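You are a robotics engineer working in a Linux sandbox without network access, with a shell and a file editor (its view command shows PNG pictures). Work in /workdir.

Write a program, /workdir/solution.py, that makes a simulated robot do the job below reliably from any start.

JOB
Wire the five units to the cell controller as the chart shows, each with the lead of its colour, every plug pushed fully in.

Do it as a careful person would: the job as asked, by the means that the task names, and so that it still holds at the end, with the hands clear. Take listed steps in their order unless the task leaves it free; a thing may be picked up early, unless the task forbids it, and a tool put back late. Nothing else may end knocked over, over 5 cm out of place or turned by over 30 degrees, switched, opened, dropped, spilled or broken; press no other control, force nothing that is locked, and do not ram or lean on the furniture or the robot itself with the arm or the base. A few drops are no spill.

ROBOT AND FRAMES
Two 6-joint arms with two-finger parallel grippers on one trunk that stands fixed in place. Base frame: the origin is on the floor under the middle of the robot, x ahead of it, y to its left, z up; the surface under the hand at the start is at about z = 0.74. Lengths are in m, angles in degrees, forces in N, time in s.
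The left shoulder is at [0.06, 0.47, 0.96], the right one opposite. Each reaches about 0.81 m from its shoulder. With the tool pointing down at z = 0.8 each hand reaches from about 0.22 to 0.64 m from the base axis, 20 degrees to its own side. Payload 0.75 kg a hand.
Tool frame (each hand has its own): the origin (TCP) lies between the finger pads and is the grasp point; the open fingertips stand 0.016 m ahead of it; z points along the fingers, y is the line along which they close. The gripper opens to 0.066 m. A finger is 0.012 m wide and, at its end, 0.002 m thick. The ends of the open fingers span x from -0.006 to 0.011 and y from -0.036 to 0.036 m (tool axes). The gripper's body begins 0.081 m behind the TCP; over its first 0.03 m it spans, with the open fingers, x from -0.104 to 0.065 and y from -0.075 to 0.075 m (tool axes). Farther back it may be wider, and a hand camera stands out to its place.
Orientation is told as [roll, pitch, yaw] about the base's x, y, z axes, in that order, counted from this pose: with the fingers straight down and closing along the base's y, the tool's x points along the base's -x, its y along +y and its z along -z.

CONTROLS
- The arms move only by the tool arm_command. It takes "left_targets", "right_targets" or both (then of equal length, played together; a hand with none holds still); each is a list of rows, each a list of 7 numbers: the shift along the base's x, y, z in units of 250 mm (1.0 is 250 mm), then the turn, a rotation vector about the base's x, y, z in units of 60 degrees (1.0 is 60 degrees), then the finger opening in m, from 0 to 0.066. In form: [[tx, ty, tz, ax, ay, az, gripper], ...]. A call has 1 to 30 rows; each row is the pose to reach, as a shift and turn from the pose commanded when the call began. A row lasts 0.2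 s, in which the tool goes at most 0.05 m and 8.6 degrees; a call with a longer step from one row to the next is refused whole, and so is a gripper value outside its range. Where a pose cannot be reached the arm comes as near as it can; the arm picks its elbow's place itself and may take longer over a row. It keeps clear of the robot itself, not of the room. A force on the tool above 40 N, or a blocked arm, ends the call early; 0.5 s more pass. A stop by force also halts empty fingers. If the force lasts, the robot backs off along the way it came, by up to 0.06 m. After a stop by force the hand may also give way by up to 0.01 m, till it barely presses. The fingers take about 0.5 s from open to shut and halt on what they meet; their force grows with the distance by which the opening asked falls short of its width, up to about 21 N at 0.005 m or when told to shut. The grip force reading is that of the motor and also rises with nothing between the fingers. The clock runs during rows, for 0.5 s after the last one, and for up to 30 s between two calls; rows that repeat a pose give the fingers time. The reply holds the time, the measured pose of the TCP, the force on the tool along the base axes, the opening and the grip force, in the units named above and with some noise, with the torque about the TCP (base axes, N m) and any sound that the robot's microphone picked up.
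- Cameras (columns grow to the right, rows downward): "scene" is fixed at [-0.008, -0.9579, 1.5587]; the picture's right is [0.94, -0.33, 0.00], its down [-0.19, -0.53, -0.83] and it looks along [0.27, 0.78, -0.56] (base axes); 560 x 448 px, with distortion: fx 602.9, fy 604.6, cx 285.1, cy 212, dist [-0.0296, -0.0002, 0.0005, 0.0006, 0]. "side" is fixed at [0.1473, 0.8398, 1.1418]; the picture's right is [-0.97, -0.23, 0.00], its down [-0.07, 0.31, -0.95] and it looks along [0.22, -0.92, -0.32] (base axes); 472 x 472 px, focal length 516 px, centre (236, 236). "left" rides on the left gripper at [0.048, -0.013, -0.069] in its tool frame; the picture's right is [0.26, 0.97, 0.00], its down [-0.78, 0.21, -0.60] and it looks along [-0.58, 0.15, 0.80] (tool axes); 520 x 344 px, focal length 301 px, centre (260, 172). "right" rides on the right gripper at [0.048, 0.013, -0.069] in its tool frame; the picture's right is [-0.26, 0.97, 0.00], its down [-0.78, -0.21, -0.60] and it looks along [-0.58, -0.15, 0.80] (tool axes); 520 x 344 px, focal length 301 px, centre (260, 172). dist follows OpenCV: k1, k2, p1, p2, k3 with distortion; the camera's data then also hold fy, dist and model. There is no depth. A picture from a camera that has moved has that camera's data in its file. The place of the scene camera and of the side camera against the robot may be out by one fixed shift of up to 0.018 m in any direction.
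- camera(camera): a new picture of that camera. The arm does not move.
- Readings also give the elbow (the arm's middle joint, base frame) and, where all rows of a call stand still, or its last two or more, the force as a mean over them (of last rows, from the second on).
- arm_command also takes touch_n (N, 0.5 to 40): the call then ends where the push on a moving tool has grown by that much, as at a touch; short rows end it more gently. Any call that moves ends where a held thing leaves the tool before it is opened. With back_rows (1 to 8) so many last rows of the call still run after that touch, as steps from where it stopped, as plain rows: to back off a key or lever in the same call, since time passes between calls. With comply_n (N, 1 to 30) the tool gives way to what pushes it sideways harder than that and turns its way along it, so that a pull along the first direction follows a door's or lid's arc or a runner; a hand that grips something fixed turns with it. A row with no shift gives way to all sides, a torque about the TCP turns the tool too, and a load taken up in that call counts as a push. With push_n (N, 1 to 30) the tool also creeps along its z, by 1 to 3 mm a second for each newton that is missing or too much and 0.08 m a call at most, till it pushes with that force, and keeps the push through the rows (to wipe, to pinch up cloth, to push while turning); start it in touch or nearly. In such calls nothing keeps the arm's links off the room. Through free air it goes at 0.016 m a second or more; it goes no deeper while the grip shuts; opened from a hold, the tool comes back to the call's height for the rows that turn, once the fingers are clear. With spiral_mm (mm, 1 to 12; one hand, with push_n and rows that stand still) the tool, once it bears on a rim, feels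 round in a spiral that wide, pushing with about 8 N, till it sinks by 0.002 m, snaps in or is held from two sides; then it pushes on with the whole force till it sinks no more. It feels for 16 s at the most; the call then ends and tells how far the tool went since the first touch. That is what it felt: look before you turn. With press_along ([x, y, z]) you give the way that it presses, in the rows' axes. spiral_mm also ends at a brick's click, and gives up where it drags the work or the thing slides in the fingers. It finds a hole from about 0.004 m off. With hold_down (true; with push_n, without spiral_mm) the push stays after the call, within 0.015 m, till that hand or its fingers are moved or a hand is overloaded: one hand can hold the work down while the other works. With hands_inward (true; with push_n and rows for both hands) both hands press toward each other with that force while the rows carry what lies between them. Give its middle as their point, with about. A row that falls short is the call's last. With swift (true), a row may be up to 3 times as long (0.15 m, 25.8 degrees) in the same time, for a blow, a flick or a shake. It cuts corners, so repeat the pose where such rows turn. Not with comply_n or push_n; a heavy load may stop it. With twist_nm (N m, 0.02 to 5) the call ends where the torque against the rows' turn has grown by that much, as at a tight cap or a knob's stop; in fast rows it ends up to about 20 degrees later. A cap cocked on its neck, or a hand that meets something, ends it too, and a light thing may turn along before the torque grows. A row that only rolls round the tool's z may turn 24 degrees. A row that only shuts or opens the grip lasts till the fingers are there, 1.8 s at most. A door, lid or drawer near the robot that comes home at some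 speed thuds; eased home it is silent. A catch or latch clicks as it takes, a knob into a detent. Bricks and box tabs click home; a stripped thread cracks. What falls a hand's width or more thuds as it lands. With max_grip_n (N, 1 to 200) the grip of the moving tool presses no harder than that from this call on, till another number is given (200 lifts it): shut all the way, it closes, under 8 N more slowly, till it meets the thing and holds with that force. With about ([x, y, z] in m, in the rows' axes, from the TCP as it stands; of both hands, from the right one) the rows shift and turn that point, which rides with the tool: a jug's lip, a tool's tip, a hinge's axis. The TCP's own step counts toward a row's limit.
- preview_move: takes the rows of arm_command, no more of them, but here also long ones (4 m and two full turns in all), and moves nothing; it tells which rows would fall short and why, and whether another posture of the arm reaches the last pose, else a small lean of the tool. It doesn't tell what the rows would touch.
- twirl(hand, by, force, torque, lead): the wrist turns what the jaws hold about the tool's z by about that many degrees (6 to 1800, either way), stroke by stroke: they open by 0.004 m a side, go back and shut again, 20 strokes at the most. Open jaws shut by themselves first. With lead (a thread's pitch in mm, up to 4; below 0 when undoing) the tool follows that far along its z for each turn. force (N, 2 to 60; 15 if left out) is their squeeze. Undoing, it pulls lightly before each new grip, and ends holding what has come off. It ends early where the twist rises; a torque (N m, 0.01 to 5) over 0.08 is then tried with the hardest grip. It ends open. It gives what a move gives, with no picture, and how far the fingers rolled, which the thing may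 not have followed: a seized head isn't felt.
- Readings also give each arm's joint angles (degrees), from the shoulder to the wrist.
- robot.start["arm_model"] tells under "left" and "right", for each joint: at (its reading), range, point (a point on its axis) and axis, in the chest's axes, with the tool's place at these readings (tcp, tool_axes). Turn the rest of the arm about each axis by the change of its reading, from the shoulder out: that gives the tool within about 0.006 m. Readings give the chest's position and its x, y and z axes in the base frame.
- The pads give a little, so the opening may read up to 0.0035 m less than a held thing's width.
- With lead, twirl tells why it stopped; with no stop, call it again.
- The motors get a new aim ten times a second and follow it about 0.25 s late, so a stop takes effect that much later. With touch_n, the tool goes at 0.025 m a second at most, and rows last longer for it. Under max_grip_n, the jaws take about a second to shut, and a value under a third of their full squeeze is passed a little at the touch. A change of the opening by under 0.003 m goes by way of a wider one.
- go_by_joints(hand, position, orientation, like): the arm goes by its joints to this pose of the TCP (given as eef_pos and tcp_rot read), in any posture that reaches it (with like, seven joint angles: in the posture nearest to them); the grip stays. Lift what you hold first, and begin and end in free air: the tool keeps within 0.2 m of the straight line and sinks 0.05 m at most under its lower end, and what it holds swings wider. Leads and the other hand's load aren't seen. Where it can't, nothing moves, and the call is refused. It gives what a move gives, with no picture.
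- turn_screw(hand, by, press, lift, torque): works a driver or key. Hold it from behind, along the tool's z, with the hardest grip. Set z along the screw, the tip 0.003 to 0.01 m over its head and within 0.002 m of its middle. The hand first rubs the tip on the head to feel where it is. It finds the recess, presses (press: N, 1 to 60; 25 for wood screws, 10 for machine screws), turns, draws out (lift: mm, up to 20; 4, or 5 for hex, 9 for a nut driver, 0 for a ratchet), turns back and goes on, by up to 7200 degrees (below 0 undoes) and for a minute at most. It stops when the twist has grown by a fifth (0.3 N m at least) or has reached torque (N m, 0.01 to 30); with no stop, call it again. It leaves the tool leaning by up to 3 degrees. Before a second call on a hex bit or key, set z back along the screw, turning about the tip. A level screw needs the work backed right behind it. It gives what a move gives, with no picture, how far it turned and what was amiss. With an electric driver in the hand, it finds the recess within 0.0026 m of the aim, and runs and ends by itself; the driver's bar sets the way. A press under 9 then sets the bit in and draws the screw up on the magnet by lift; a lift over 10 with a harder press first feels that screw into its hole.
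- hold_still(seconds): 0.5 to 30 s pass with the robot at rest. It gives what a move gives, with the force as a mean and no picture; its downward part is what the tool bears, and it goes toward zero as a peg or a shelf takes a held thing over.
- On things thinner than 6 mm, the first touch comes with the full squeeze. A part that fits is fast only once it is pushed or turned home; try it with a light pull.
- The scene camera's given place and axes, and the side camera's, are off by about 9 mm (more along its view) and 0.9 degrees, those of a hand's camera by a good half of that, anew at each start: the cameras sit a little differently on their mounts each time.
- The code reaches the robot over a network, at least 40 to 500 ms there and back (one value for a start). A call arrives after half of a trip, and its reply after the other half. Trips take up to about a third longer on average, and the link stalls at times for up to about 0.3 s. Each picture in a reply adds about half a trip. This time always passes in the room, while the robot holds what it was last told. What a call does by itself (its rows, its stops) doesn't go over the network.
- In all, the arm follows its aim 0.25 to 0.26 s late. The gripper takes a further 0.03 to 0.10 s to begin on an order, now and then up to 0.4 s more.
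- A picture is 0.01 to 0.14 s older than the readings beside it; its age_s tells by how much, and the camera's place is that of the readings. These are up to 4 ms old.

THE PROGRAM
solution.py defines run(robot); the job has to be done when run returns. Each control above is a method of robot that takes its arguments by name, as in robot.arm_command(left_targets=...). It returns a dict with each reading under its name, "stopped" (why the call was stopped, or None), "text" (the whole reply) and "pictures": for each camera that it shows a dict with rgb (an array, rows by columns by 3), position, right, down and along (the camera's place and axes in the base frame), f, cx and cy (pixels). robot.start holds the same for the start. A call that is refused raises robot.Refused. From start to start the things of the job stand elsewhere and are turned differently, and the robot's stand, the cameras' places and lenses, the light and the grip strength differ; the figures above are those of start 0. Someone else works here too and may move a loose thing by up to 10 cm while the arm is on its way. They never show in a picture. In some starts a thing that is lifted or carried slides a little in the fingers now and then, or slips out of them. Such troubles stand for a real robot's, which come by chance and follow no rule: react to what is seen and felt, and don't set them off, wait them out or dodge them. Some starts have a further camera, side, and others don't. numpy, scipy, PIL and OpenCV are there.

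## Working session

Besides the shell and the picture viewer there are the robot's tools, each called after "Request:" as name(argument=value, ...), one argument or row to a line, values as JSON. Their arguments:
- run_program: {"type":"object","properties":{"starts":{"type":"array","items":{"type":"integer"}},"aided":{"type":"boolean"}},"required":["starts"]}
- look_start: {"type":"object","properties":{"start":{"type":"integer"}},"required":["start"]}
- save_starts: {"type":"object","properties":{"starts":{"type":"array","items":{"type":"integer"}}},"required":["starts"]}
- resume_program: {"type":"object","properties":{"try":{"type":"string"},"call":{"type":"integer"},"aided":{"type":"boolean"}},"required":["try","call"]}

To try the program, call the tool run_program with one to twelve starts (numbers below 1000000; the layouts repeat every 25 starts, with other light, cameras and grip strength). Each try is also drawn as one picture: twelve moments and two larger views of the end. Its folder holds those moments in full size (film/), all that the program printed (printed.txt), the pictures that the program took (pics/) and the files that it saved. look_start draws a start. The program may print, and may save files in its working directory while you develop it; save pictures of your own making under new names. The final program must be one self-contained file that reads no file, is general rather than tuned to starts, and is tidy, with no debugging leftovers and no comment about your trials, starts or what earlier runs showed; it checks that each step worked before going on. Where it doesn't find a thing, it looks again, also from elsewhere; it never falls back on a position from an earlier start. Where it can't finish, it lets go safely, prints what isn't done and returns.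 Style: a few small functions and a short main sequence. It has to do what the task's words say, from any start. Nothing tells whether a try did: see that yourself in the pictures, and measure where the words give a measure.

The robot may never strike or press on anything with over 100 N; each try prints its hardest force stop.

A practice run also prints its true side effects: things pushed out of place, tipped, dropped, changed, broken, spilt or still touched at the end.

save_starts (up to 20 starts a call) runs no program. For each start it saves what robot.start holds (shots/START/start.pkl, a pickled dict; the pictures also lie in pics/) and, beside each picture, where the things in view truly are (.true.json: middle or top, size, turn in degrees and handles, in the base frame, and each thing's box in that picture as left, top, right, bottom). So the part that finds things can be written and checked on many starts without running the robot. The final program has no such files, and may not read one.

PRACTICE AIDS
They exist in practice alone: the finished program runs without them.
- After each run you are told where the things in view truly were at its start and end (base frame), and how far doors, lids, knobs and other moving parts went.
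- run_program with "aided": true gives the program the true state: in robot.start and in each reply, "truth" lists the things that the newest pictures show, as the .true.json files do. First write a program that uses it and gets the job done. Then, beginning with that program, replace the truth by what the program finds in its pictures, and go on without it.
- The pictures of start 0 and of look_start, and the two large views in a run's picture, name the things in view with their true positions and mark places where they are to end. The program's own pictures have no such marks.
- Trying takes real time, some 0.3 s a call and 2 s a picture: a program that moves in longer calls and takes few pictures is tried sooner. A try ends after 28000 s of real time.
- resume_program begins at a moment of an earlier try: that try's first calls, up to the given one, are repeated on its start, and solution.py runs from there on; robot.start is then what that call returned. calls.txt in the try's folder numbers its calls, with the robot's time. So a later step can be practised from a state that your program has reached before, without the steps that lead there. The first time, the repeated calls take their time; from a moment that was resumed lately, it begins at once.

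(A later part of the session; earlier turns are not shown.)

View /workdir/view/a.png

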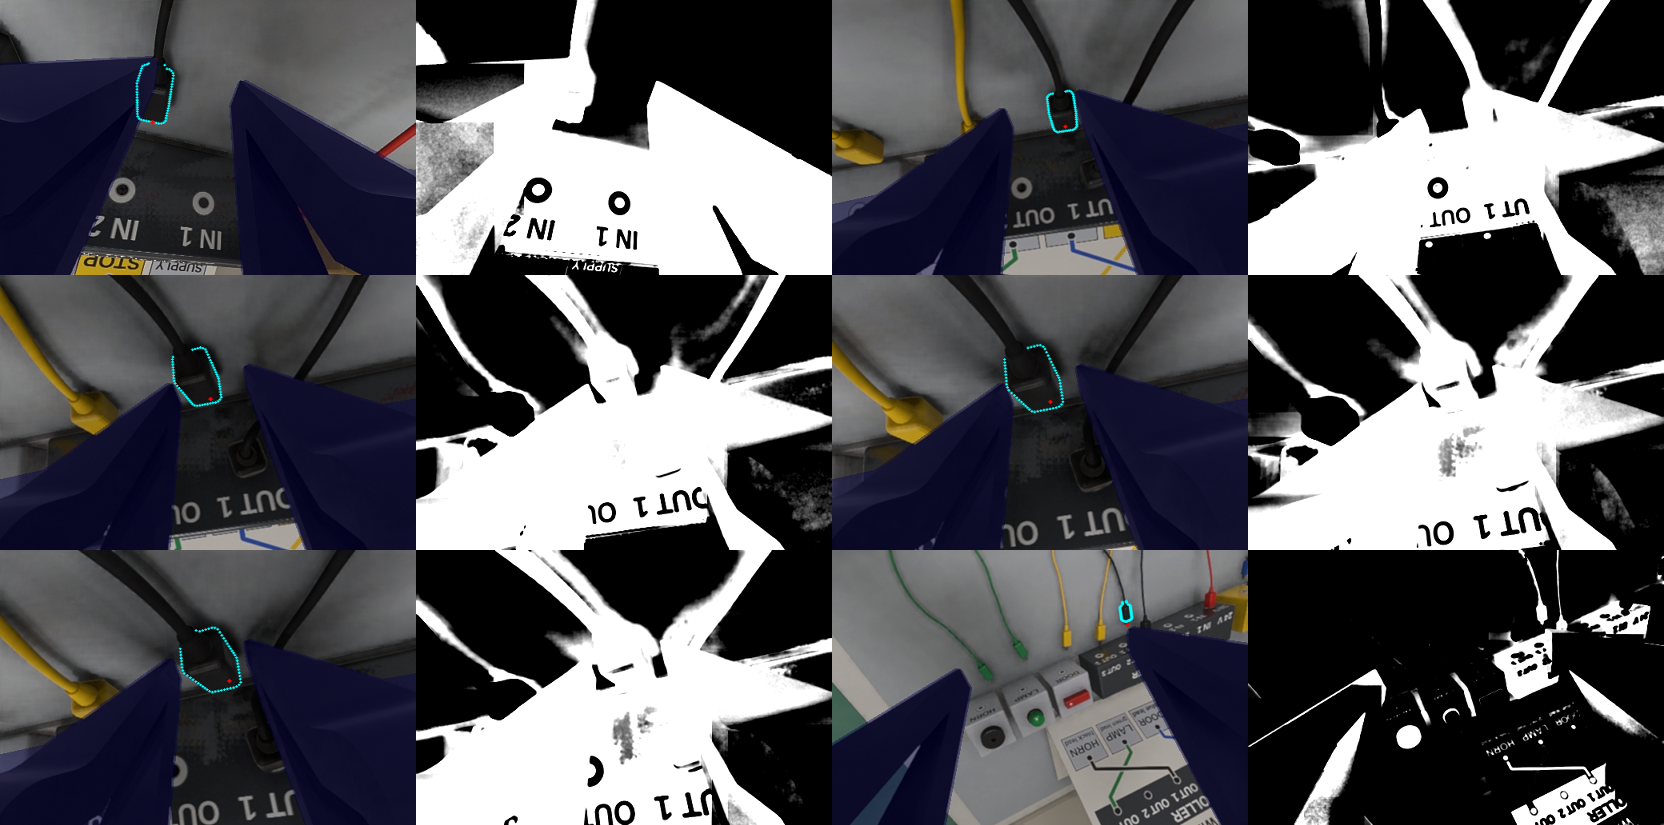

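```bash
cd /workdir && ls -la . src dev tools view | head -120 && wc -l src/*.py dev/*.py && cat src/a_geom.py src/b_plug.py
```

```text
.:
total 88
drwxr-xr-x 11 agent agent  4096 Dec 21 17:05 .
drwxr-xr-x 22 root  root   4096 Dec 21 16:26 ..
drwxr-xr-x  2 agent agent  4096 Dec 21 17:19 __pycache__
drwxr-xr-x  2 agent agent  4096 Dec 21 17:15 dev
drwxr-xr-x  2 agent agent  4096 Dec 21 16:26 pics
drwxr-xr-x 10 agent agent  4096 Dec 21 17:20 runs
drwxr-xr-x 27 agent agent  4096 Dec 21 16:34 shots
-rw-r--r--  1 agent agent 44951 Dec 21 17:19 solution.py
drwxr-xr-x  2 agent agent  4096 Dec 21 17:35 src
drwxr-xr-x  3 agent agent  4096 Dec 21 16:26 start0
drwxr-xr-x  2 agent agent  4096 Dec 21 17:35 tools
drwxr-xr-x  2 agent agent  4096 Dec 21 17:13 view

dev:
total 20
drwxr-xr-x  2 agent agent 4096 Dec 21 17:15 .
drwxr-xr-x 11 agent agent 4096 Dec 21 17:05 ..
-rw-r--r--  1 agent agent  216 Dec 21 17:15 fix.py
-rw-r--r--  1 agent agent 3618 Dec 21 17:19 log.py
-rw-r--r--  1 agent agent 3007 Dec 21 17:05 t1.py

src:
total 64
drwxr-xr-x  2 agent agent  4096 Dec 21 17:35 .
drwxr-xr-x 11 agent agent  4096 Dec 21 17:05 ..
-rw-r--r--  1 agent agent  4019 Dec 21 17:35 a_geom.py
-rw-r--r--  1 agent agent  5503 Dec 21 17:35 b_plug.py
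-rw-r--r--  1 agent agent 12763 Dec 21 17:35 b_view.py
-rw-r--r--  1 agent agent  8444 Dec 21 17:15 c_arm.py
-rw-r--r--  1 agent agent  1892 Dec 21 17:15 d_plan.py
-rw-r--r--  1 agent agent  9831 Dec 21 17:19 e_job.py

tools:
total 136
drwxr-xr-x  2 agent agent 4096 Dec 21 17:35 .
drwxr-xr-x 11 agent agent 4096 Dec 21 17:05 ..
-rw-r--r--  1 agent agent 2901 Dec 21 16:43 ba0.py
-rw-r--r--  1 agent agent 1190 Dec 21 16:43 ba1.py
-rw-r--r--  1 agent agent 6395 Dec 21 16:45 ba2.py
-rwxr-xr-x  1 agent agent  150 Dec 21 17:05 build.sh
-rw-r--r--  1 agent agent 1288 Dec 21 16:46 cal.py
-rw-r--r--  1 agent agent 1401 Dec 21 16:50 fing.py
-rw-r--r--  1 agent agent  407 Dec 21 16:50 fing2.py
-rw-r--r--  1 agent agent 3878 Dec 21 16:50 fing3.py
-rw-r--r--  1 agent agent  604 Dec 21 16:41 j.py
-rw-r--r--  1 agent agent 1380 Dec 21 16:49 j2.py
-rw-r--r--  1 agent agent  814 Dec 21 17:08 k1.py
-rw-r--r--  1 agent agent  642 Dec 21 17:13 k2.py
-rw-r--r--  1 agent agent  578 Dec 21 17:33 k3.py
-rw-r--r--  1 agent agent  635 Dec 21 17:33 k4.py
-rw-r--r--  1 agent agent 1093 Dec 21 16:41 kin.py
-rw-r--r--  1 agent agent  849 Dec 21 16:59 lib.py
-rw-r--r--  1 agent agent  733 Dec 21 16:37 mont.py
-rw-r--r--  1 agent agent 1030 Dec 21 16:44 ortho.py
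-rw-r--r--  1 agent agent  837 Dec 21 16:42 ov.py
-rw-r--r--  1 agent agent  348 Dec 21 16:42 pics.py
-rw-r--r--  1 agent agent 2410 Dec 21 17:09 pm.py
-rw-r--r--  1 agent agent  684 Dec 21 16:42 rect.py
-rw-r--r--  1 agent agent  303 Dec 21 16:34 s2.py
-rw-r--r--  1 agent agent  761 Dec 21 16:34 sheet.py
-rw-r--r--  1 agent agent 1348 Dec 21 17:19 sl.py
-rw-r--r--  1 agent agent 1305 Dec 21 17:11 st.py
-rw-r--r--  1 agent agent 1212 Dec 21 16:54 t1.py
-rw-r--r--  1 agent agent  583 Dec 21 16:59 t2.py
-rw-r--r--  1 agent agent  866 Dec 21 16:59 t3.py
-rw-r--r--  1 agent agent  644 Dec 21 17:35 t4.py
-rw-r--r--  1 agent agent  483 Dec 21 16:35 tr.py

view:
total 313644
drwxr-xr-x  2 agent agent      4096 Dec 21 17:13 .
drwxr-xr-x 11 agent agent      4096 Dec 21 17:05 ..
-rw-r--r--  1 agent agent   1193366 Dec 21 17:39 a.png
-rw-r--r--  1 agent agent   3618884 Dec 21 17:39 b.png
-rw-r--r--  1 agent agent  25802537 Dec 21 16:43 ba0.pkl
-rw-r--r--  1 agent agent  16116520 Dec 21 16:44 ba1.pkl
-rw-r--r--  1 agent agent  15579822 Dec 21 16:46 ba2.pkl
-rw-r--r--  1 agent agent     46722 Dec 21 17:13 layouts.pkl
-rw-r--r--  1 agent agent   2778869 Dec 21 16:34 s0.png
-rw-r--r--  1 agent agent   2743844 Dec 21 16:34 s1.png
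-rw-r--r--  1 agent agent   2794370 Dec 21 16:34 s2.png
-rw-r--r--  1 agent agent 250464659 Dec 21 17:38 views.pkl
  105 src/a_geom.py
  102 src/b_plug.py
  260 src/b_view.py
  169 src/c_arm.py
   43 src/d_plan.py
  217 src/e_job.py
    5 dev/fix.py
   64 dev/log.py
   62 dev/t1.py
 1027 total
"""Wire five units to the cell controller as the chart shows.

All places are in the bench frame: its origin lies on the table under the middle
of the controller's front face, x points into that face, y to the left and z up.
Each arm learns where it stands in that frame from its own hand camera.
"""
import cv2
import numpy as np
from numpy.linalg import inv, norm
from scipy.ndimage import gaussian_filter1d
from scipy.spatial.transform import Rotation

MM = 0.001
DEG = np.pi / 180

# The equipment: middle and half width of each box, and the sockets from left to right.
UNITS = {"SUPPLY": 0.320, "STOP": 0.215, "DOOR": -0.200, "LAMP": -0.275, "HORN": -0.350}
PORTS = {"24 V": 0.125, "IN 1": 0.075, "IN 2": 0.025,
         "OUT 1": -0.025, "OUT 2": -0.075, "OUT 3": -0.125}
SOCKETS = {**UNITS, **PORTS}
BOXES = [(0.320, 0.0446), (0.215, 0.0323), (0.0, 0.1493),
         (-0.200, 0.0323), (-0.275, 0.0323), (-0.350, 0.0323)]
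BOX_FOOT, BOX_TOP, BOX_FRONT, BOX_BACK = 0.0054, 0.0731, 0.0012, 0.0698
SOCKET_HEIGHT, HOLE_RADIUS, RING_RADIUS = 0.0417, 0.0033, 0.0074

# A plug, in its own frame: x points along the pin.
PLUG_HALF, PLUG_ROUNDING = 0.0075, 0.0033
PIN_TIP, PLUG_FRONT, PLUG_REAR, BOOT_END = 0.024, 0.014, -0.0151, -0.024

# A finger's outline from the hand camera, in the tool frame and from its pad outward.
FINGER = np.array([[17.9, 21.2, -30], [8.4, 1.85, 16], [7.5, 0, 16],
                   [-1.3, -0.1, 15.8], [-21.9, 5.6, -40]]) * MM

COLOURS = {"red": (1, -0.8, -0.2), "yellow": (0.3, 0.7, -1), "green": (-0.9, 1, -0.1),
           "blue": (-0.2, -0.8, 1), "black": (-1 / 3, -1 / 3, -1 / 3)}
HUES = {"red": 0, "yellow": 45, "green": 140, "blue": 220}


class Trouble(Exception):
    """A step did not work."""


# ---------------------------------------------------------------- geometry

def pose(place=(0, 0, 0), turn=(0, 0, 0)):
    """The 4 x 4 pose with this place and this rotation vector."""
    matrix = np.eye(4)
    matrix[:3, :3] = cv2.Rodrigues(np.array(turn, float))[0]
    matrix[:3, 3] = place
    return matrix


def flat_pose(x, y, z, yaw):
    return pose((x, y, z), (0, 0, yaw))


def yaw_of(frame):
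    return np.arctan2(frame[1, 0], frame[0, 0])


def apply(frame, points):
    return np.asarray(points) @ frame[:3, :3].T + frame[:3, 3]


def gap(goal, start):
    """Shift and rotation vector that lead from one pose to another."""
    turn = Rotation.from_matrix(goal[:3, :3] @ start[:3, :3].T).as_rotvec()
    return np.r_[goal[:3, 3] - start[:3, 3], turn]


def shifted(frame, step):
    """The pose moved by a shift and turned about its own origin, along the outer axes."""
    moved = pose(frame[:3, 3] + step[:3], step[3:] if len(step) > 3 else (0, 0, 0))
    moved[:3, :3] = moved[:3, :3] @ frame[:3, :3]
    return moved


def circle(x, radius, count=16):
    angles = np.linspace(0, 2 * np.pi, count, endpoint=False)
    return np.c_[np.full(count, x), radius * np.cos(angles), radius * np.sin(angles)]


def line_marks(start, end, count):
    """Points along a line, each with the line's direction."""
    start, end = np.array(start), np.array(end)
    points = start + np.linspace(0.1, 0.9, count)[:, None] * (end - start)
    return np.c_[points, np.tile((end - start) / norm(end - start), (count, 1))]


def block(xs, ys, zs):
    return np.stack(np.meshgrid(xs, ys, zs, indexing="ij"), -1).reshape(-1, 3)


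def plug_parts():
    """Points on the rounded body and on the boot of a plug."""
    ball = np.vstack([circle(np.sin(a), np.cos(a), 12) for a in np.linspace(-1.5, 1.5, 9) + 0.02])
    core = np.where(ball > 0, (PLUG_FRONT, PLUG_HALF, PLUG_HALF), (PLUG_REAR, -PLUG_HALF, -PLUG_HALF))
    body = core + PLUG_ROUNDING * (ball - np.where(ball > 0, 1, -1))
    return body, np.vstack([circle(PLUG_REAR, 0.0044), circle(BOOT_END, 0.0029)])


PLUG_PARTS = plug_parts()
LYING_DOUBT = (0.002, 0.002, 0.0005, DEG, DEG, 3 * DEG)
HELD_DOUBT = (0.0015, 0.0007, 0.0015, 1.5 * DEG, 3 * DEG, 1.5 * DEG)
SEATED_DOUBT = (0.005, 0.0005, 0.0005, 10 * DEG, 2 * DEG, 2 * DEG)


# ---------------------------------------------------------------- plugs

def plug_outline(view, frame):
    """Points on a plug's outline as the camera sees it, their outward normals and weights."""
    hulls = [cv2.convexHull(np.float32(view.pixels(part, frame)), returnPoints=False)[:, 0] for part in PLUG_PARTS]
    points, normals = [], []
    for index, part in enumerate(PLUG_PARTS):
        corners = part[np.r_[hulls[index], hulls[index][0]]]
        pixels = view.pixels(corners, frame)
        lengths = np.r_[0, np.cumsum(norm(np.diff(pixels, axis=0), axis=1))]
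        other = np.float32(view.pixels(PLUG_PARTS[1 - index][hulls[1 - index]], frame))
        for length in np.linspace(0, lengths[-1], (64, 24)[index], endpoint=False):
            k = np.searchsorted(lengths, length, "right") - 1
            share = (length - lengths[k]) / (lengths[k + 1] - lengths[k])
            along = (pixels[k + 1] - pixels[k]) / (lengths[k + 1] - lengths[k])
            point = corners[k] + share * (corners[k + 1] - corners[k])
            covered = cv2.pointPolygonTest(other, tuple(map(float, view.pixels(point, frame))), True) > -1
            if not covered and point[0] > BOOT_END + 0.001:
                points.append(point)
                normals.append((along[1], -along[0]))
    points = np.array(points)
    return points, np.array(normals), np.where(points[:, 0] < PLUG_REAR, 0.5, 1.0)


def fit_plug(view, colour, guess, doubt):
    """A plug's pose from its outline near a guess, and the share of the outline that fits.

    doubt tells how far the guess may be off, along and about the plug's own axes.
    """
    def frame_of(x):
        return inv(view.camera) @ guess @ pose(x[:3], x[3:])

    state, _, fit = fit_edges(
        view, view.tone(colour), lambda frame: plug_outline(view, frame), frame_of,
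        np.zeros(6), np.zeros(6), np.diag(np.square(doubt)), (4, 3, 2, 2))
    return guess @ pose(state[:3], state[3:]), fit.sum() / max(len(fit), 30)


def track_plug(view, colour, guess, doubt, spread):
    """As fit_plug, but it also searches within spread, in case the plug has moved."""
    frame = inv(view.camera) @ guess
    points, outward, _ = plug_outline(view, frame)
    step = np.clip(0.0012 * view.focal / norm(frame[:3, 3]), 2, 4)
    image = cv2.GaussianBlur(view.tone(colour), (0, 0), step / 2)
    x = best_guess(lambda x: contrast(view, image, points, outward, frame @ pose(x[:3], x[3:]), step),
                   np.zeros(6), spread, count=250)[0]
    near, far = (fit_plug(view, colour, start, doubt) for start in (guess, guess @ pose(x[:3], x[3:])))
    return far if far[1] > near[1] + 0.06 else near


def lying_plugs(view, colour):
    """The plugs of a colour that lie on the table in this view, as (pose, score), best first."""
    signs, eye = (2 * view.likeness(colour) - 1) * view.clear, view.camera[:3, 3]
    xs, ys = np.arange(-0.42, 0.05, MM), np.arange(-0.6, 0.6, MM)
    ground = view.matrix() @ np.array([[0, MM, xs[0]], [MM, 0, ys[0]], [0, 0, PLUG_HALF], [0, 0, 1]])
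    plan = cv2.warpPerspective(signs, ground, (len(ys), len(xs)), flags=cv2.WARP_INVERSE_MAP | cv2.INTER_LINEAR)
    plan[eye[0] + (xs - eye[0]) * eye[2] / (eye[2] - PLUG_HALF) > -0.003] = 0
    blobs = cv2.blur(plan, (11, 11)) - 0.7 * np.maximum(cv2.blur(plan, (61, 61)) + 0.3, 0)
    blobs[-50:] = blobs[:50] = blobs[:, -50:] = blobs[:, :50] = -1
    plugs = []
    for _ in range(4):
        row, column = np.unravel_index(blobs.argmax(), blobs.shape)
        if blobs[row, column] < 0.45:
            break
        patch = plan[row - 50:row + 51, column - 50:column + 51]
        plug, score = match_plug(view, patch, np.array([xs[row], ys[column], PLUG_HALF]))
        cv2.circle(blobs, (int(column), int(row)), 14, -1, -1)
        if score > 0.45 and all(norm(gap(plug, other)[:3]) > 0.013 for other, _ in plugs):
            plug, fit = fit_plug(view, colour, plug, (0.004, 0.004, 0.0005, DEG, DEG, 8 * DEG))
            plugs.append((levelled(plug), min(score, fit + 0.15)))
    return sorted((item for item in plugs if item[1] > 0.45), key=lambda item: -item[1])


def levelled(plug):
    return flat_pose(*plug[:3, 3], yaw_of(plug))


def match_plug(view, patch, middle):
    """The best pose of a plug in a patch of a plan view of the table, and its score."""
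    eye, best = view.camera[:3, 3], (None, -np.inf)
    lead = np.vstack([circle(BOOT_END, 0.002), circle(BOOT_END - 0.008, 0.002)])
    for yaw in np.arange(0, 360, 7.5) * DEG:
        shape = np.zeros((71, 71), np.float32)
        for part in (*PLUG_PARTS, lead):
            rays = apply(flat_pose(*middle, yaw), part) - eye
            flat = eye + rays * (middle[2] - eye[2]) / rays[:, 2:] - middle
            paint(shape, flat[:, 1::-1] / MM + 35, 1)
        rim = cv2.dilate(shape, np.ones((9, 9))) - shape
        scores = cv2.matchTemplate(patch, (shape - 0.3 * rim) / (shape + 0.3 * rim).sum(), cv2.TM_CCORR)
        if scores.max() > best[1]:
            row, column = np.unravel_index(scores.argmax(), scores.shape)
            best = flat_pose(*middle + np.array([row - 15, column - 15, 0]) * MM, yaw), scores.max()
    return best


def lead_points(view, colour):
    """Points on the table, in front of the equipment, that have a lead's colour."""
    points = block(np.arange(-0.35, -0.01, 0.003), np.arange(-0.45, 0.45, 0.003), [0.003])
    pixels = view.pixels(points).reshape(-1, 300, 2)
    return points[sample(view.likeness(colour) * view.clear, pixels).ravel() > 0.4]
```

```bash
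cd /workdir && cat src/b_view.py
```

```text
# ---------------------------------------------------------------- pictures

class View:
    """A hand camera's picture, with the camera's pose in the bench frame."""

    def __init__(self, picture, white):
        self.rgb = (picture["rgb"] / white).astype(np.float32)
        self.hue, saturation, self.bright = cv2.split(
            cv2.cvtColor(cv2.GaussianBlur(self.rgb, (0, 0), 0.8), cv2.COLOR_RGB2HSV))
        self.tint = saturation * self.bright / (self.bright + 0.1)
        self.focal = picture["f"]
        self.centre = np.array([picture["cx"], picture["cy"]]) - 0.5
        self.clear = np.ones(self.rgb.shape[:2], np.float32)
        self.camera = np.eye(4)
        self.seen = []

    def pixels(self, points, frame=None):
        """Where points show; frame leads from their frame to the camera's."""
        local = apply(inv(self.camera) if frame is None else frame, points)
        return local[..., :2] / np.maximum(local[..., 2:], 0.005) * self.focal + self.centre

    def matrix(self):
        """The 3 x 4 matrix that projects points of the bench frame."""
        return np.c_[np.diag([self.focal, self.focal, 1])[:, :2], np.r_[self.centre, 1]] @ inv(self.camera)[:3]

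    def normals(self, marks, frame):
        points, along = marks[:, :3], marks[:, 3:]
        step = self.pixels(points + 1e-4 * along, frame) - self.pixels(points, frame)
        return step[:, ::-1] * (1, -1) / (norm(step, axis=1)[:, None] + 1e-9)

    def tone(self, colour):
        """An image that is high on a lead of this colour, evened out for shade."""
        return self.rgb @ np.float32(COLOURS[colour]) / (cv2.blur(self.bright, (31, 31)) + 0.15)

    def likeness(self, colour):
        """How much each pixel looks like a lead of this colour, from 0 to 1."""
        if colour == "black":
            size = int(0.05 * self.focal / max(self.camera[2, 3], 0.09))
            around = cv2.morphologyEx(self.bright, cv2.MORPH_CLOSE, np.ones((size, size), np.uint8))
            return ramp(self.bright / (around + 0.02), 0.68, 0.48) * ramp(self.tint, 0.3, 0.2)
        return ramp(self.tint, 0.2, 0.4) * (abs((self.hue - HUES[colour] + 180) % 360 - 180) < 26)


def ramp(values, low, high):
    return np.clip((values - low) / (high - low), 0, 1)


def sample(image, pixels):
    """Values of an image at pixels; zero outside it."""
    grid = np.clip(pixels, -1e4, 1e4).astype(np.float32).reshape(len(pixels), -1, 2)
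    values = cv2.remap(image, grid, None, cv2.INTER_LINEAR)
    return values.reshape(pixels.shape[:-1] + image.shape[2:])


def paint(image, pixels, value, margin=0):
    """Fill the convex hull of these pixels."""
    hull = cv2.convexHull(np.round(np.clip(pixels, -3000, 3000) * 8).astype(np.int32))
    cv2.fillConvexPoly(image, hull, value, shift=3)
    if margin:
        cv2.polylines(image, [hull], True, value, 2 * margin, shift=3)


def edge_offsets(view, image, pixels, normals, reach, falling):
    """Distance along each normal to the strongest edge, and how far to trust it."""
    steps = np.arange(-reach - 1, reach + 1.1, 0.5)
    line = pixels[:, None] + normals[:, None] * steps[:, None]
    slope = gaussian_filter1d(sample(image, line), 1.5, axis=1, order=1)
    strength = -slope if falling else norm(slope, axis=2)
    strength = strength * (sample(view.clear, line) > 0.99)
    peak = (strength * (1 - 0.4 * (steps / reach) ** 2))[:, 2:-2].argmax(1) + 2
    before, top, after = (strength[np.arange(len(peak)), peak + k] for k in (-1, 0, 1))
    offsets = steps[peak] + 0.25 * (before - after) / np.minimum(before - 2 * top + after, -1e-6)
    good = (top >= before) & (top >= after) & (np.minimum(before, after) > 0)
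    return np.where(good, offsets, 0), good * ramp(top, 0.008, 0.028)


def refine(view, frame_of, state, prior, cover, matches):
    """Robust least squares: move the state till model points lie on what was matched to them.

    matches holds the points, and for each a direction in the picture, the matched
    distance along it, a weight and the miss (pixels) beyond which it counts little.
    """
    points, normals, distances, weights, scale = matches

    def misses(x):
        return (view.pixels(points, frame_of(x)) * normals).sum(1) - distances

    miss, stiffness = misses(state), inv(cover)
    slopes = np.array([misses(state + 1e-6 * d) - miss for d in np.eye(len(state))]).T / 1e-6
    step = np.zeros(len(state))
    for widen in (4, 2, 1, 1):
        trust = weights / (1 + ((miss + slopes @ step) / (scale * widen)) ** 2) ** 2
        known = stiffness + slopes.T @ (slopes * trust[:, None])
        step = -np.linalg.solve(known, slopes.T @ (trust * miss) + stiffness @ (state - prior))
    return state + step, inv(known), trust


def fit_edges(view, image, outline, frame_of, state, prior, cover, reaches):
    """Fit a model's outline to a picture's edges; gives state, covariance and each point's fit."""
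    for reach in reaches:
        frame = frame_of(state)
        points, normals, weights = outline(frame)
        pixels = view.pixels(points, frame)
        offsets, found = edge_offsets(view, image, pixels, normals, reach, image.ndim == 2)
        distances = (pixels * normals).sum(1) + offsets
        matches = (points, normals, distances, weights * found, 0.4 + reach / 3)
        state, left, trust = refine(view, frame_of, state, prior, cover, matches)
    return state, left, (trust / weights)[sample(view.clear, pixels) > 0.99]


def best_guess(score, state, spread, rounds=5, count=300):
    """Random search around a state, narrowing in on the highest score."""
    random = np.random.default_rng(0)
    state, spread = np.array(state, float), np.array(spread, float)
    for _ in range(rounds):
        tries = np.vstack([state, state + spread * random.uniform(-1, 1, (count, len(state)))])
        scores = [score(x) for x in tries]
        state, spread = tries[np.argmax(scores)], spread / 2
    return state, max(scores)


def contrast(view, image, points, outward, frame, step):
    """How much higher the image is just inside an outline than just outside it."""
    sides = view.pixels(points, frame) + step * outward * np.array([-1, 1])[:, None, None]
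    inside, outside = sample(image, sides)
    return (np.clip(inside - outside, -0.5, 0.5) * sample(view.clear, sides).min(0)).mean()


# ---------------------------------------------------------------- fingers

def finger_points(opening):
    return [(FINGER + (0, opening / 2, 0)) * (1, side, 1) for side in (1, -1)]


def fit_mount(view, mount, opening):
    """Correct the camera's pose on the hand by the outline of the open fingers."""
    marks = []
    for points, order in zip(finger_points(opening), (-1, 1)):
        for index, count in ((0, 16), (2, 6), (3, 16)):
            marks.append(line_marks(*points[index:index + 2][::order], count))
    marks = np.vstack(marks)
    dark = -np.log(view.rgb.mean(2) + 0.15)
    blurred = cv2.GaussianBlur(dark, (0, 0), 2.5)
    outward = view.normals(marks, inv(mount))

    def frame_of(x):
        return inv(shifted(mount, x))

    shift = best_guess(lambda x: contrast(view, blurred, marks[:, :3], outward, frame_of(x), 5),
                       np.zeros(3), [0.016] * 3, count=1000)[0]
    state, _, fit = fit_edges(
        view, -view.rgb.mean(2), lambda frame: (marks[:, :3], view.normals(marks, frame), 1.0), frame_of,
        np.r_[shift, 0, 0, 0], np.zeros(6), np.diag([0.008] * 3 + [0.3 * DEG] * 3) ** 2, (6, 4, 2, 2))
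    return shifted(mount, state), fit.mean()


def hide_fingers(view, mount, opening):
    for points, side in zip(finger_points(opening), (1, -1)):
        root = np.array([[0.024, 0.010, -0.045], [0.03, 0.05, -0.045], [-0.03, 0.008, -0.06], [-0.03, 0.05, -0.06]])
        root = (root + (0, opening / 2, 0)) * (1, side, 1)
        paint(view.clear, view.pixels(points, inv(mount)), 0, 2)
        paint(view.clear, view.pixels(np.vstack([points[[0, 4]], root]), inv(mount)), 0, 2)


# ---------------------------------------------------------------- equipment

def socket_place(name):
    return np.array([0, SOCKETS[name], SOCKET_HEIGHT])


def equipment_marks(sockets, eye):
    """Points on the rings of these sockets and on the boxes' edges, with weights."""
    marks, weights = [], []
    for name in sockets:
        for x, radius in ((-0.0003, HOLE_RADIUS), (0, RING_RADIUS)):
            ring = circle(x, radius)
            marks.append(np.c_[ring + socket_place(name), np.cross((1, 0, 0), ring) / radius])
            plain = radius == HOLE_RADIUS or name in PORTS or name == "STOP"
            weights += [1.0 if plain else 0.2] * len(ring)
    for middle, half in BOXES:
        left, right, count = middle + half, middle - half, int(half / 0.005)
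        lines = [((x, left, BOX_TOP), (x, right, BOX_TOP), count) for x in (BOX_FRONT, BOX_BACK)]
        lines += [((BOX_FRONT, y, BOX_FOOT), (BOX_FRONT, y, BOX_TOP), 6) for y in (left, right)]
        lines += [((BOX_FRONT, y, BOX_TOP), (BOX_BACK, y, BOX_TOP), 6) for y in (left, right)]
        marks += [line_marks(*line) for line in lines]
    marks = np.vstack(marks)
    weights = np.r_[weights, np.full(len(marks) - len(weights), 0.3)]
    shown = (marks[:, 0] < 0.005) | (eye[2] > BOX_TOP + 0.03)
    return marks[shown], weights[shown]


def find_socket(view, name, reach):
    """The pixel of a socket's middle, looked for within reach (m) of its expected place."""
    cell, half = 0.0005, 14
    steps = np.arange(-half - int(reach / cell), half + int(reach / cell) + 1) * cell
    pixels = view.pixels(socket_place(name) + block([0], steps, steps)).reshape(len(steps), -1, 2)
    radius = np.hypot(*np.mgrid[-half:half + 1, -half:half + 1]) * cell
    disc = np.float32(radius < 0.0068)
    pattern = np.float32(np.clip((radius - HOLE_RADIUS) / 0.0012 + 0.5, 0, 1))
    pattern = (pattern - pattern[disc > 0].mean()) * disc
    patch = sample(view.rgb.min(2), pixels)
    total, squares, clear = (cv2.matchTemplate(image, disc, cv2.TM_CCORR) for image in
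                             (patch, patch ** 2, sample(view.clear, pixels)))
    spread = np.sqrt(np.maximum(squares - total ** 2 / disc.sum(), 0.05 ** 2 * disc.sum()))
    match = cv2.matchTemplate(patch, pattern, cv2.TM_CCORR) / spread / norm(pattern)
    match *= clear > 0.93 * disc.sum()
    row, column = np.unravel_index(match.argmax(), match.shape)
    return pixels[row + half, column + half] if match.max() > 0.82 else None


def guess_bench(view):
    """Rough x, y and yaw of the equipment in the frame of the view's camera pose."""
    dark, yellow = ramp(view.bright, 0.62, 0.42) * ramp(view.tint, 0.3, 0.2), view.likeness("yellow")
    maps = np.dstack([dark, yellow, 1 - np.maximum(dark, yellow)]) - 0.5
    maps = cv2.GaussianBlur(maps * view.clear[..., None], (0, 0), 2)
    ys = np.arange(-0.38, 0.37, 0.01)
    top = block([0.01, 0.03, 0.055], ys, [BOX_TOP])
    points = np.vstack([top, block([0], ys, [0.015, 0.028]), block([-0.012, 0.13], ys, [0])])
    kind = np.where(abs(points[:, 1]) < 0.15, 0, np.where(abs(points[:, 1] - UNITS["STOP"]) < 0.033, 1, 2))
    kind[points[:, 2] == 0] = 2
    wanted = np.eye(3)[kind] * (1, 3, 0.5)

    def score(x):
        return (sample(maps, view.pixels(apply(flat_pose(x[0], x[1], 0, x[2]), points))) * wanted).sum()

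    return best_guess(score, np.zeros(3), (0.09, 0.16, 7 * DEG), count=1500)[0]


def fit_equipment(view, camera_of, state, cover, sockets):
    """Update an arm's calibration by the sockets and boxes in its picture."""
    def frame_of(x):
        return inv(camera_of(x))

    prior, view.camera = state, camera_of(state)
    tries = np.random.default_rng(0).multivariate_normal(state, cover, 30)
    frames = [view.camera @ frame_of(x) for x in tries]
    found, sure = {}, []
    for name in sockets:
        place = socket_place(name)
        doubt = np.std([apply(frame, place) for frame in frames], 0).max()
        pixel = find_socket(view, name, np.clip(4 * doubt, 0.008, 0.02))
        if pixel is not None:
            found[name] = pixel
        elif doubt < 0.0012:
            sure.append(name)
    view.seen = list(found)
    if found:
        points = np.repeat([socket_place(name) for name in found], 2, 0)
        matches = (points, np.tile(np.eye(2), (len(found), 1)), np.ravel(list(found.values())), 1.0, 8)
        for _ in range(3):
            state = refine(view, frame_of, state, prior, cover, matches)[0]
    if found or sure:
        marks, weights = equipment_marks(view.seen + sure, view.camera[:3, 3])
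        state, cover, _ = fit_edges(
            view, view.rgb, lambda frame: (marks[:, :3], view.normals(marks, frame), weights),
            frame_of, state, prior, cover, (4, 3, 2, 2))
        view.camera = camera_of(state)
    return state, cover
```

```bash
cd /workdir && cat src/c_arm.py src/d_plan.py
```

```text
# ---------------------------------------------------------------- arms

JOINTS = [0, 1, 3, 4, 5, 6]
FINGERS_DOWN = pose(turn=(0, np.pi, 0))
# Half the width of the band in which a joint's friction holds it against its motor.
FRICTION = np.array([0.15, 1.15, 0.38, 0.15, 0.2, 0.1]) * DEG
STIFFNESS = np.array([200, 130, 400, 50, 130, 10])
# An arm's calibration: the bench's x, y, z and yaw, six joint offsets, the hand's shift and turn.
FIRST_GUESS = np.r_[0.52, 0, 0.74, 0, np.zeros(12)]
FIRST_DOUBT = np.r_[0.012, 0.012, 0.003, 3 * DEG, np.array([1, 1, 1, 2.5, 2, 2.5]) * DEG, [0.002] * 3, [0.5 * DEG] * 3]
DRIFT_PER_METRE = np.r_[np.zeros(4), [0.2 * DEG] * 6, [0.002] * 3, [0.5 * DEG] * 3]


class Arm:
    """One arm with its hand camera."""

    def __init__(self, robot, name):
        start, model = robot.start, robot.start["arm_model"][name]
        self.robot, self.name, self.side = robot, name, 1 if name == "left" else -1
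        chest = np.array(start["chest position"])
        self.zero = np.radians(model["at"])[JOINTS]
        self.range = np.radians(model["range"])[JOINTS]
        self.pivots = np.array(model["point"])[JOINTS] + chest
        self.axes = np.array(model["axis"])[JOINTS]
        self.axes /= norm(self.axes, axis=1)[:, None]
        self.rest = pose(model["tcp"] + chest, Rotation.from_matrix(np.transpose(model["tool_axes"])).as_rotvec())
        self.state, self.cover = FIRST_GUESS.copy(), np.diag(FIRST_DOUBT ** 2)
        self.read(start)
        self.command, self.slack = self.chain(self.joints)[0], np.zeros(6)
        self.opening = self.width
        picture = start["pictures"][name]
        axes = np.transpose([picture[key] for key in ("right", "down", "along")])
        self.mount = inv(self.command) @ pose(picture["position"], Rotation.from_matrix(axes).as_rotvec())
        self.white, self.looked_from, self.held = np.ones(3), self.tool(), None

    def chain(self, joints):
        """The tool's pose in the base frame by the arm's model, and its Jacobian."""
        frame, axes, pivots = np.eye(4), [], []
        for axis, pivot, angle in zip(self.axes, self.pivots, joints - self.zero):
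            axes.append(frame[:3, :3] @ axis)
            pivots.append(apply(frame, pivot))
            turn = pose(turn=axis * angle)
            turn[:3, 3] = pivot - turn[:3, :3] @ pivot
            frame = frame @ turn
        frame = frame @ self.rest
        return frame, np.c_[np.cross(axes, frame[:3, 3] - pivots), axes].T

    def solve(self, goal, joints):
        """Joint angles near the given ones at which the model gives this pose; and the miss."""
        weights = np.array([1, 1, 1, 0.2, 0.2, 0.2])
        for _ in range(40):
            frame, jacobian = self.chain(joints)
            miss, jacobian = gap(goal, frame) * weights, jacobian * weights[:, None]
            step = np.linalg.solve(jacobian.T @ jacobian + 1e-4 * np.eye(6), jacobian.T @ miss)
            joints = np.clip(joints + step / max(1, abs(step).max() / 0.3), *self.range.T)
            if norm(miss) < 2e-5:
                break
        return joints, norm(miss)

    def tool(self, state=None):
        """The tool's true pose in the bench frame."""
        x = self.state if state is None else state
        return inv(flat_pose(*x[:4])) @ self.chain(self.joints + x[4:10])[0] @ pose(x[10:13], x[13:])

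    def joints_for(self, goal, near):
        x = self.state
        joints, miss = self.solve(flat_pose(*x[:4]) @ goal @ inv(pose(x[10:13], x[13:])), near + x[4:10])
        return joints - x[4:10], miss

    def strain(self, goal):
        """How awkward a pose is for the arm: stretched, or with a straight wrist. Infinite if out of reach."""
        joints, miss = self.joints_for(goal, np.radians([45 * self.side, 30, 80, 0, 60, 45 * self.side]))
        elbow, roll, wrist = np.degrees(joints[2:5])
        if miss > 0.001 or elbow < 38 or wrist < 12:
            return np.inf
        return (max(65 - elbow, 0) / 15) ** 2 + (max(30 - wrist, 0) / 10) ** 2 + (roll / 90) ** 4

    def read(self, reply):
        turn = Rotation.from_euler("xyz", reply[self.name + "_tcp_rot"], degrees=True).as_rotvec()
        reading = pose(reply[self.name + "_eef_pos"], turn) @ FINGERS_DOWN
        self.joints = self.solve(reading, np.radians(reply[self.name + "_joint angles"])[JOINTS])[0]
        self.width, self.force = reply[self.name + "_width"], np.array(reply[self.name + "_force"])

    def send(self, commands):
        """Play a list of commanded poses; False if the robot stopped early."""
        rows, last = [], self.command
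        for command in commands:
            step = gap(command, last)
            parts = int(max(norm(step[:3]) / 0.048, norm(step[3:]) / (8.2 * DEG))) + 1
            rows += [shifted(last, step * (k + 1) / parts) for k in range(parts)]
            last = command
        while rows:
            batch, rows = rows[:30], rows[30:]
            steps = [gap(row, self.command) / ([0.25] * 3 + [60 * DEG] * 3) for row in batch]
            reply = self.robot.arm_command(
                **{self.name + "_targets": [[*map(float, step), float(self.opening)] for step in steps]})
            self.read(reply)
            self.command = batch[-1]
            if reply["stopped"]:
                self.command = self.chain(self.joints + self.slack)[0]
                return False
        return True

    def move(self, *goals, pace=0.025, push=None):
        """Go through these poses on straight lines, leading each joint by its friction.

        In contact, push is the force toward the equipment that the joints are also led by.
        """
        path, last = [self.joints], self.tool()
        for goal in goals:
            step = gap(goal, last)
            parts = int(max(norm(step[:3]) / pace, norm(step[3:]) / (6 * DEG))) + 1
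            for k in range(parts):
                path.append(self.joints_for(shifted(last, step * (k + 1) / parts), path[-1])[0])
            last = goal
        ways = np.clip(np.diff(path, axis=0) * parts / (0.06 * DEG), -1, 1)
        aims = path[1:] + self.slack + ways * FRICTION
        if push:
            aims += push * self.chain(path[-1])[1][0] / STIFFNESS
        done = self.send([self.chain(aim)[0] for aim in aims])
        if done and push is None:
            lead, went = aims[-1] - self.joints, self.joints - path[0]
            sliding = (abs(went) > 0.1 * DEG) & (abs(ways[-1]) == 1)
            self.slack = np.where(sliding, lead - ways[-1] * FRICTION,
                                  np.clip(self.slack, lead - FRICTION, lead + FRICTION))
        return done

    def settle(self, goal, within=0.001, tries=6, pace=0.01):
        """Move till the readings put the tool at the goal; gives the miss that is left."""
        for _ in range(tries):
            self.move(goal, pace=pace)
            miss = norm(gap(goal, self.tool())[:3])
            if miss < within:
                break
        return miss

    def grip(self, opening):
        self.opening = opening
        self.send([self.command] * 2)

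    def picture(self):
        self.read(self.robot.hold_still(seconds=0.5))
        return self.robot.camera(camera=self.name)["pictures"][self.name]

    def look(self, sockets=SOCKETS):
        """Take a picture and update the calibration by these free sockets."""
        view = View(self.picture(), self.white)
        hide_fingers(view, self.mount, self.width)
        if self.held is not None:
            for part in PLUG_PARTS:
                paint(view.clear, view.pixels(part, inv(self.mount) @ self.held), 0, 3)
        step = gap(self.tool(), self.looked_from)
        self.cover = self.cover + np.diag(DRIFT_PER_METRE ** 2) * (0.01 + norm(step[:3]) + 0.2 * norm(step[3:]))
        self.state, self.cover = fit_equipment(
            view, lambda x: self.tool(x) @ self.mount, self.state, self.cover, sockets)
        self.looked_from = self.tool()
        return view

    def calibrate(self, picture):
        """Find the white of the table, the camera's mounting and, roughly, the equipment."""
        self.white = np.median(picture["rgb"][:70, 150:370].reshape(-1, 3), 0)
        view = View(picture, self.white)
        self.mount, fit = fit_mount(view, self.mount, self.width)
        hide_fingers(view, self.mount, self.width)
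        view.camera = self.tool() @ self.mount
        self.state[[0, 1, 3]] += guess_bench(view)
        self.looked_from = self.tool()


# ---------------------------------------------------------------- planning

OPEN, WIDE = 0.028, 0.066
PITCHES = np.array([10, 17, 24, 30, 36]) * DEG
ROLLS = np.array([0, 10, -10, 20, -20, 30, -30]) * DEG


def grasp(pitch):
    """The tool's pose in a lying plug's frame, leaning back from the pin by pitch."""
    tool = pose(turn=(0, -pitch, 0)) @ FINGERS_DOWN
    tips = apply(tool, FINGER[[1, 3]])
    return shifted(tool, np.array([0.003 - tips[:, 0].mean(), 0, 0.0018 - PLUG_HALF - tips[:, 2].min()]))


def seat(socket, roll=0.0, depth=PIN_TIP - PLUG_FRONT):
    """The pose of a plug whose pin is so deep in a socket."""
    return pose(socket_place(socket) + (depth - PIN_TIP, 0, 0), (roll, 0, 0))


def clearance(tool, opening, filled):
    """The least distance of the fingers from the equipment and from the plugs in these sockets."""
    points = []
    for z in np.linspace(0.016, -0.08, 13):
        back = 0.016 - z
        xs, ys = (-0.0013 - 0.37 * back, 0.0084 + 0.21 * back), opening / 2 + np.array([0, 0.002 + 0.42 * back])
        points.append(block(xs, np.r_[ys, ys.mean(), -ys, -ys.mean()], [z]))
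    points = apply(tool, np.vstack(points))
    boxes = [((0, -0.39, 0), (0.3, 0.37, BOX_TOP)), ((0.012, -0.39, 0), (0.3, 0.37, 0.11))]
    boxes += [(socket_place(name) - (0.042, 0.008, 0.008), socket_place(name) + 0.008) for name in filled]
    return min(np.maximum(low - points, points - high).max(1).min() for low, high in boxes)


def pick_cost(arm, plug, pitch, filled):
    tool = plug @ grasp(pitch)
    room = clearance(tool, OPEN, filled)
    return np.inf if room < 0 else arm.strain(tool) + (max(0.008 - room, 0) / 0.004) ** 2


def best_roll(arm, socket, pitch):
    """The easiest roll about the pin for plugging in, as (cost, roll)."""
    return min((arm.strain(seat(socket, roll) @ grasp(pitch)) + (roll / (25 * DEG)) ** 2, roll) for roll in ROLLS)
```

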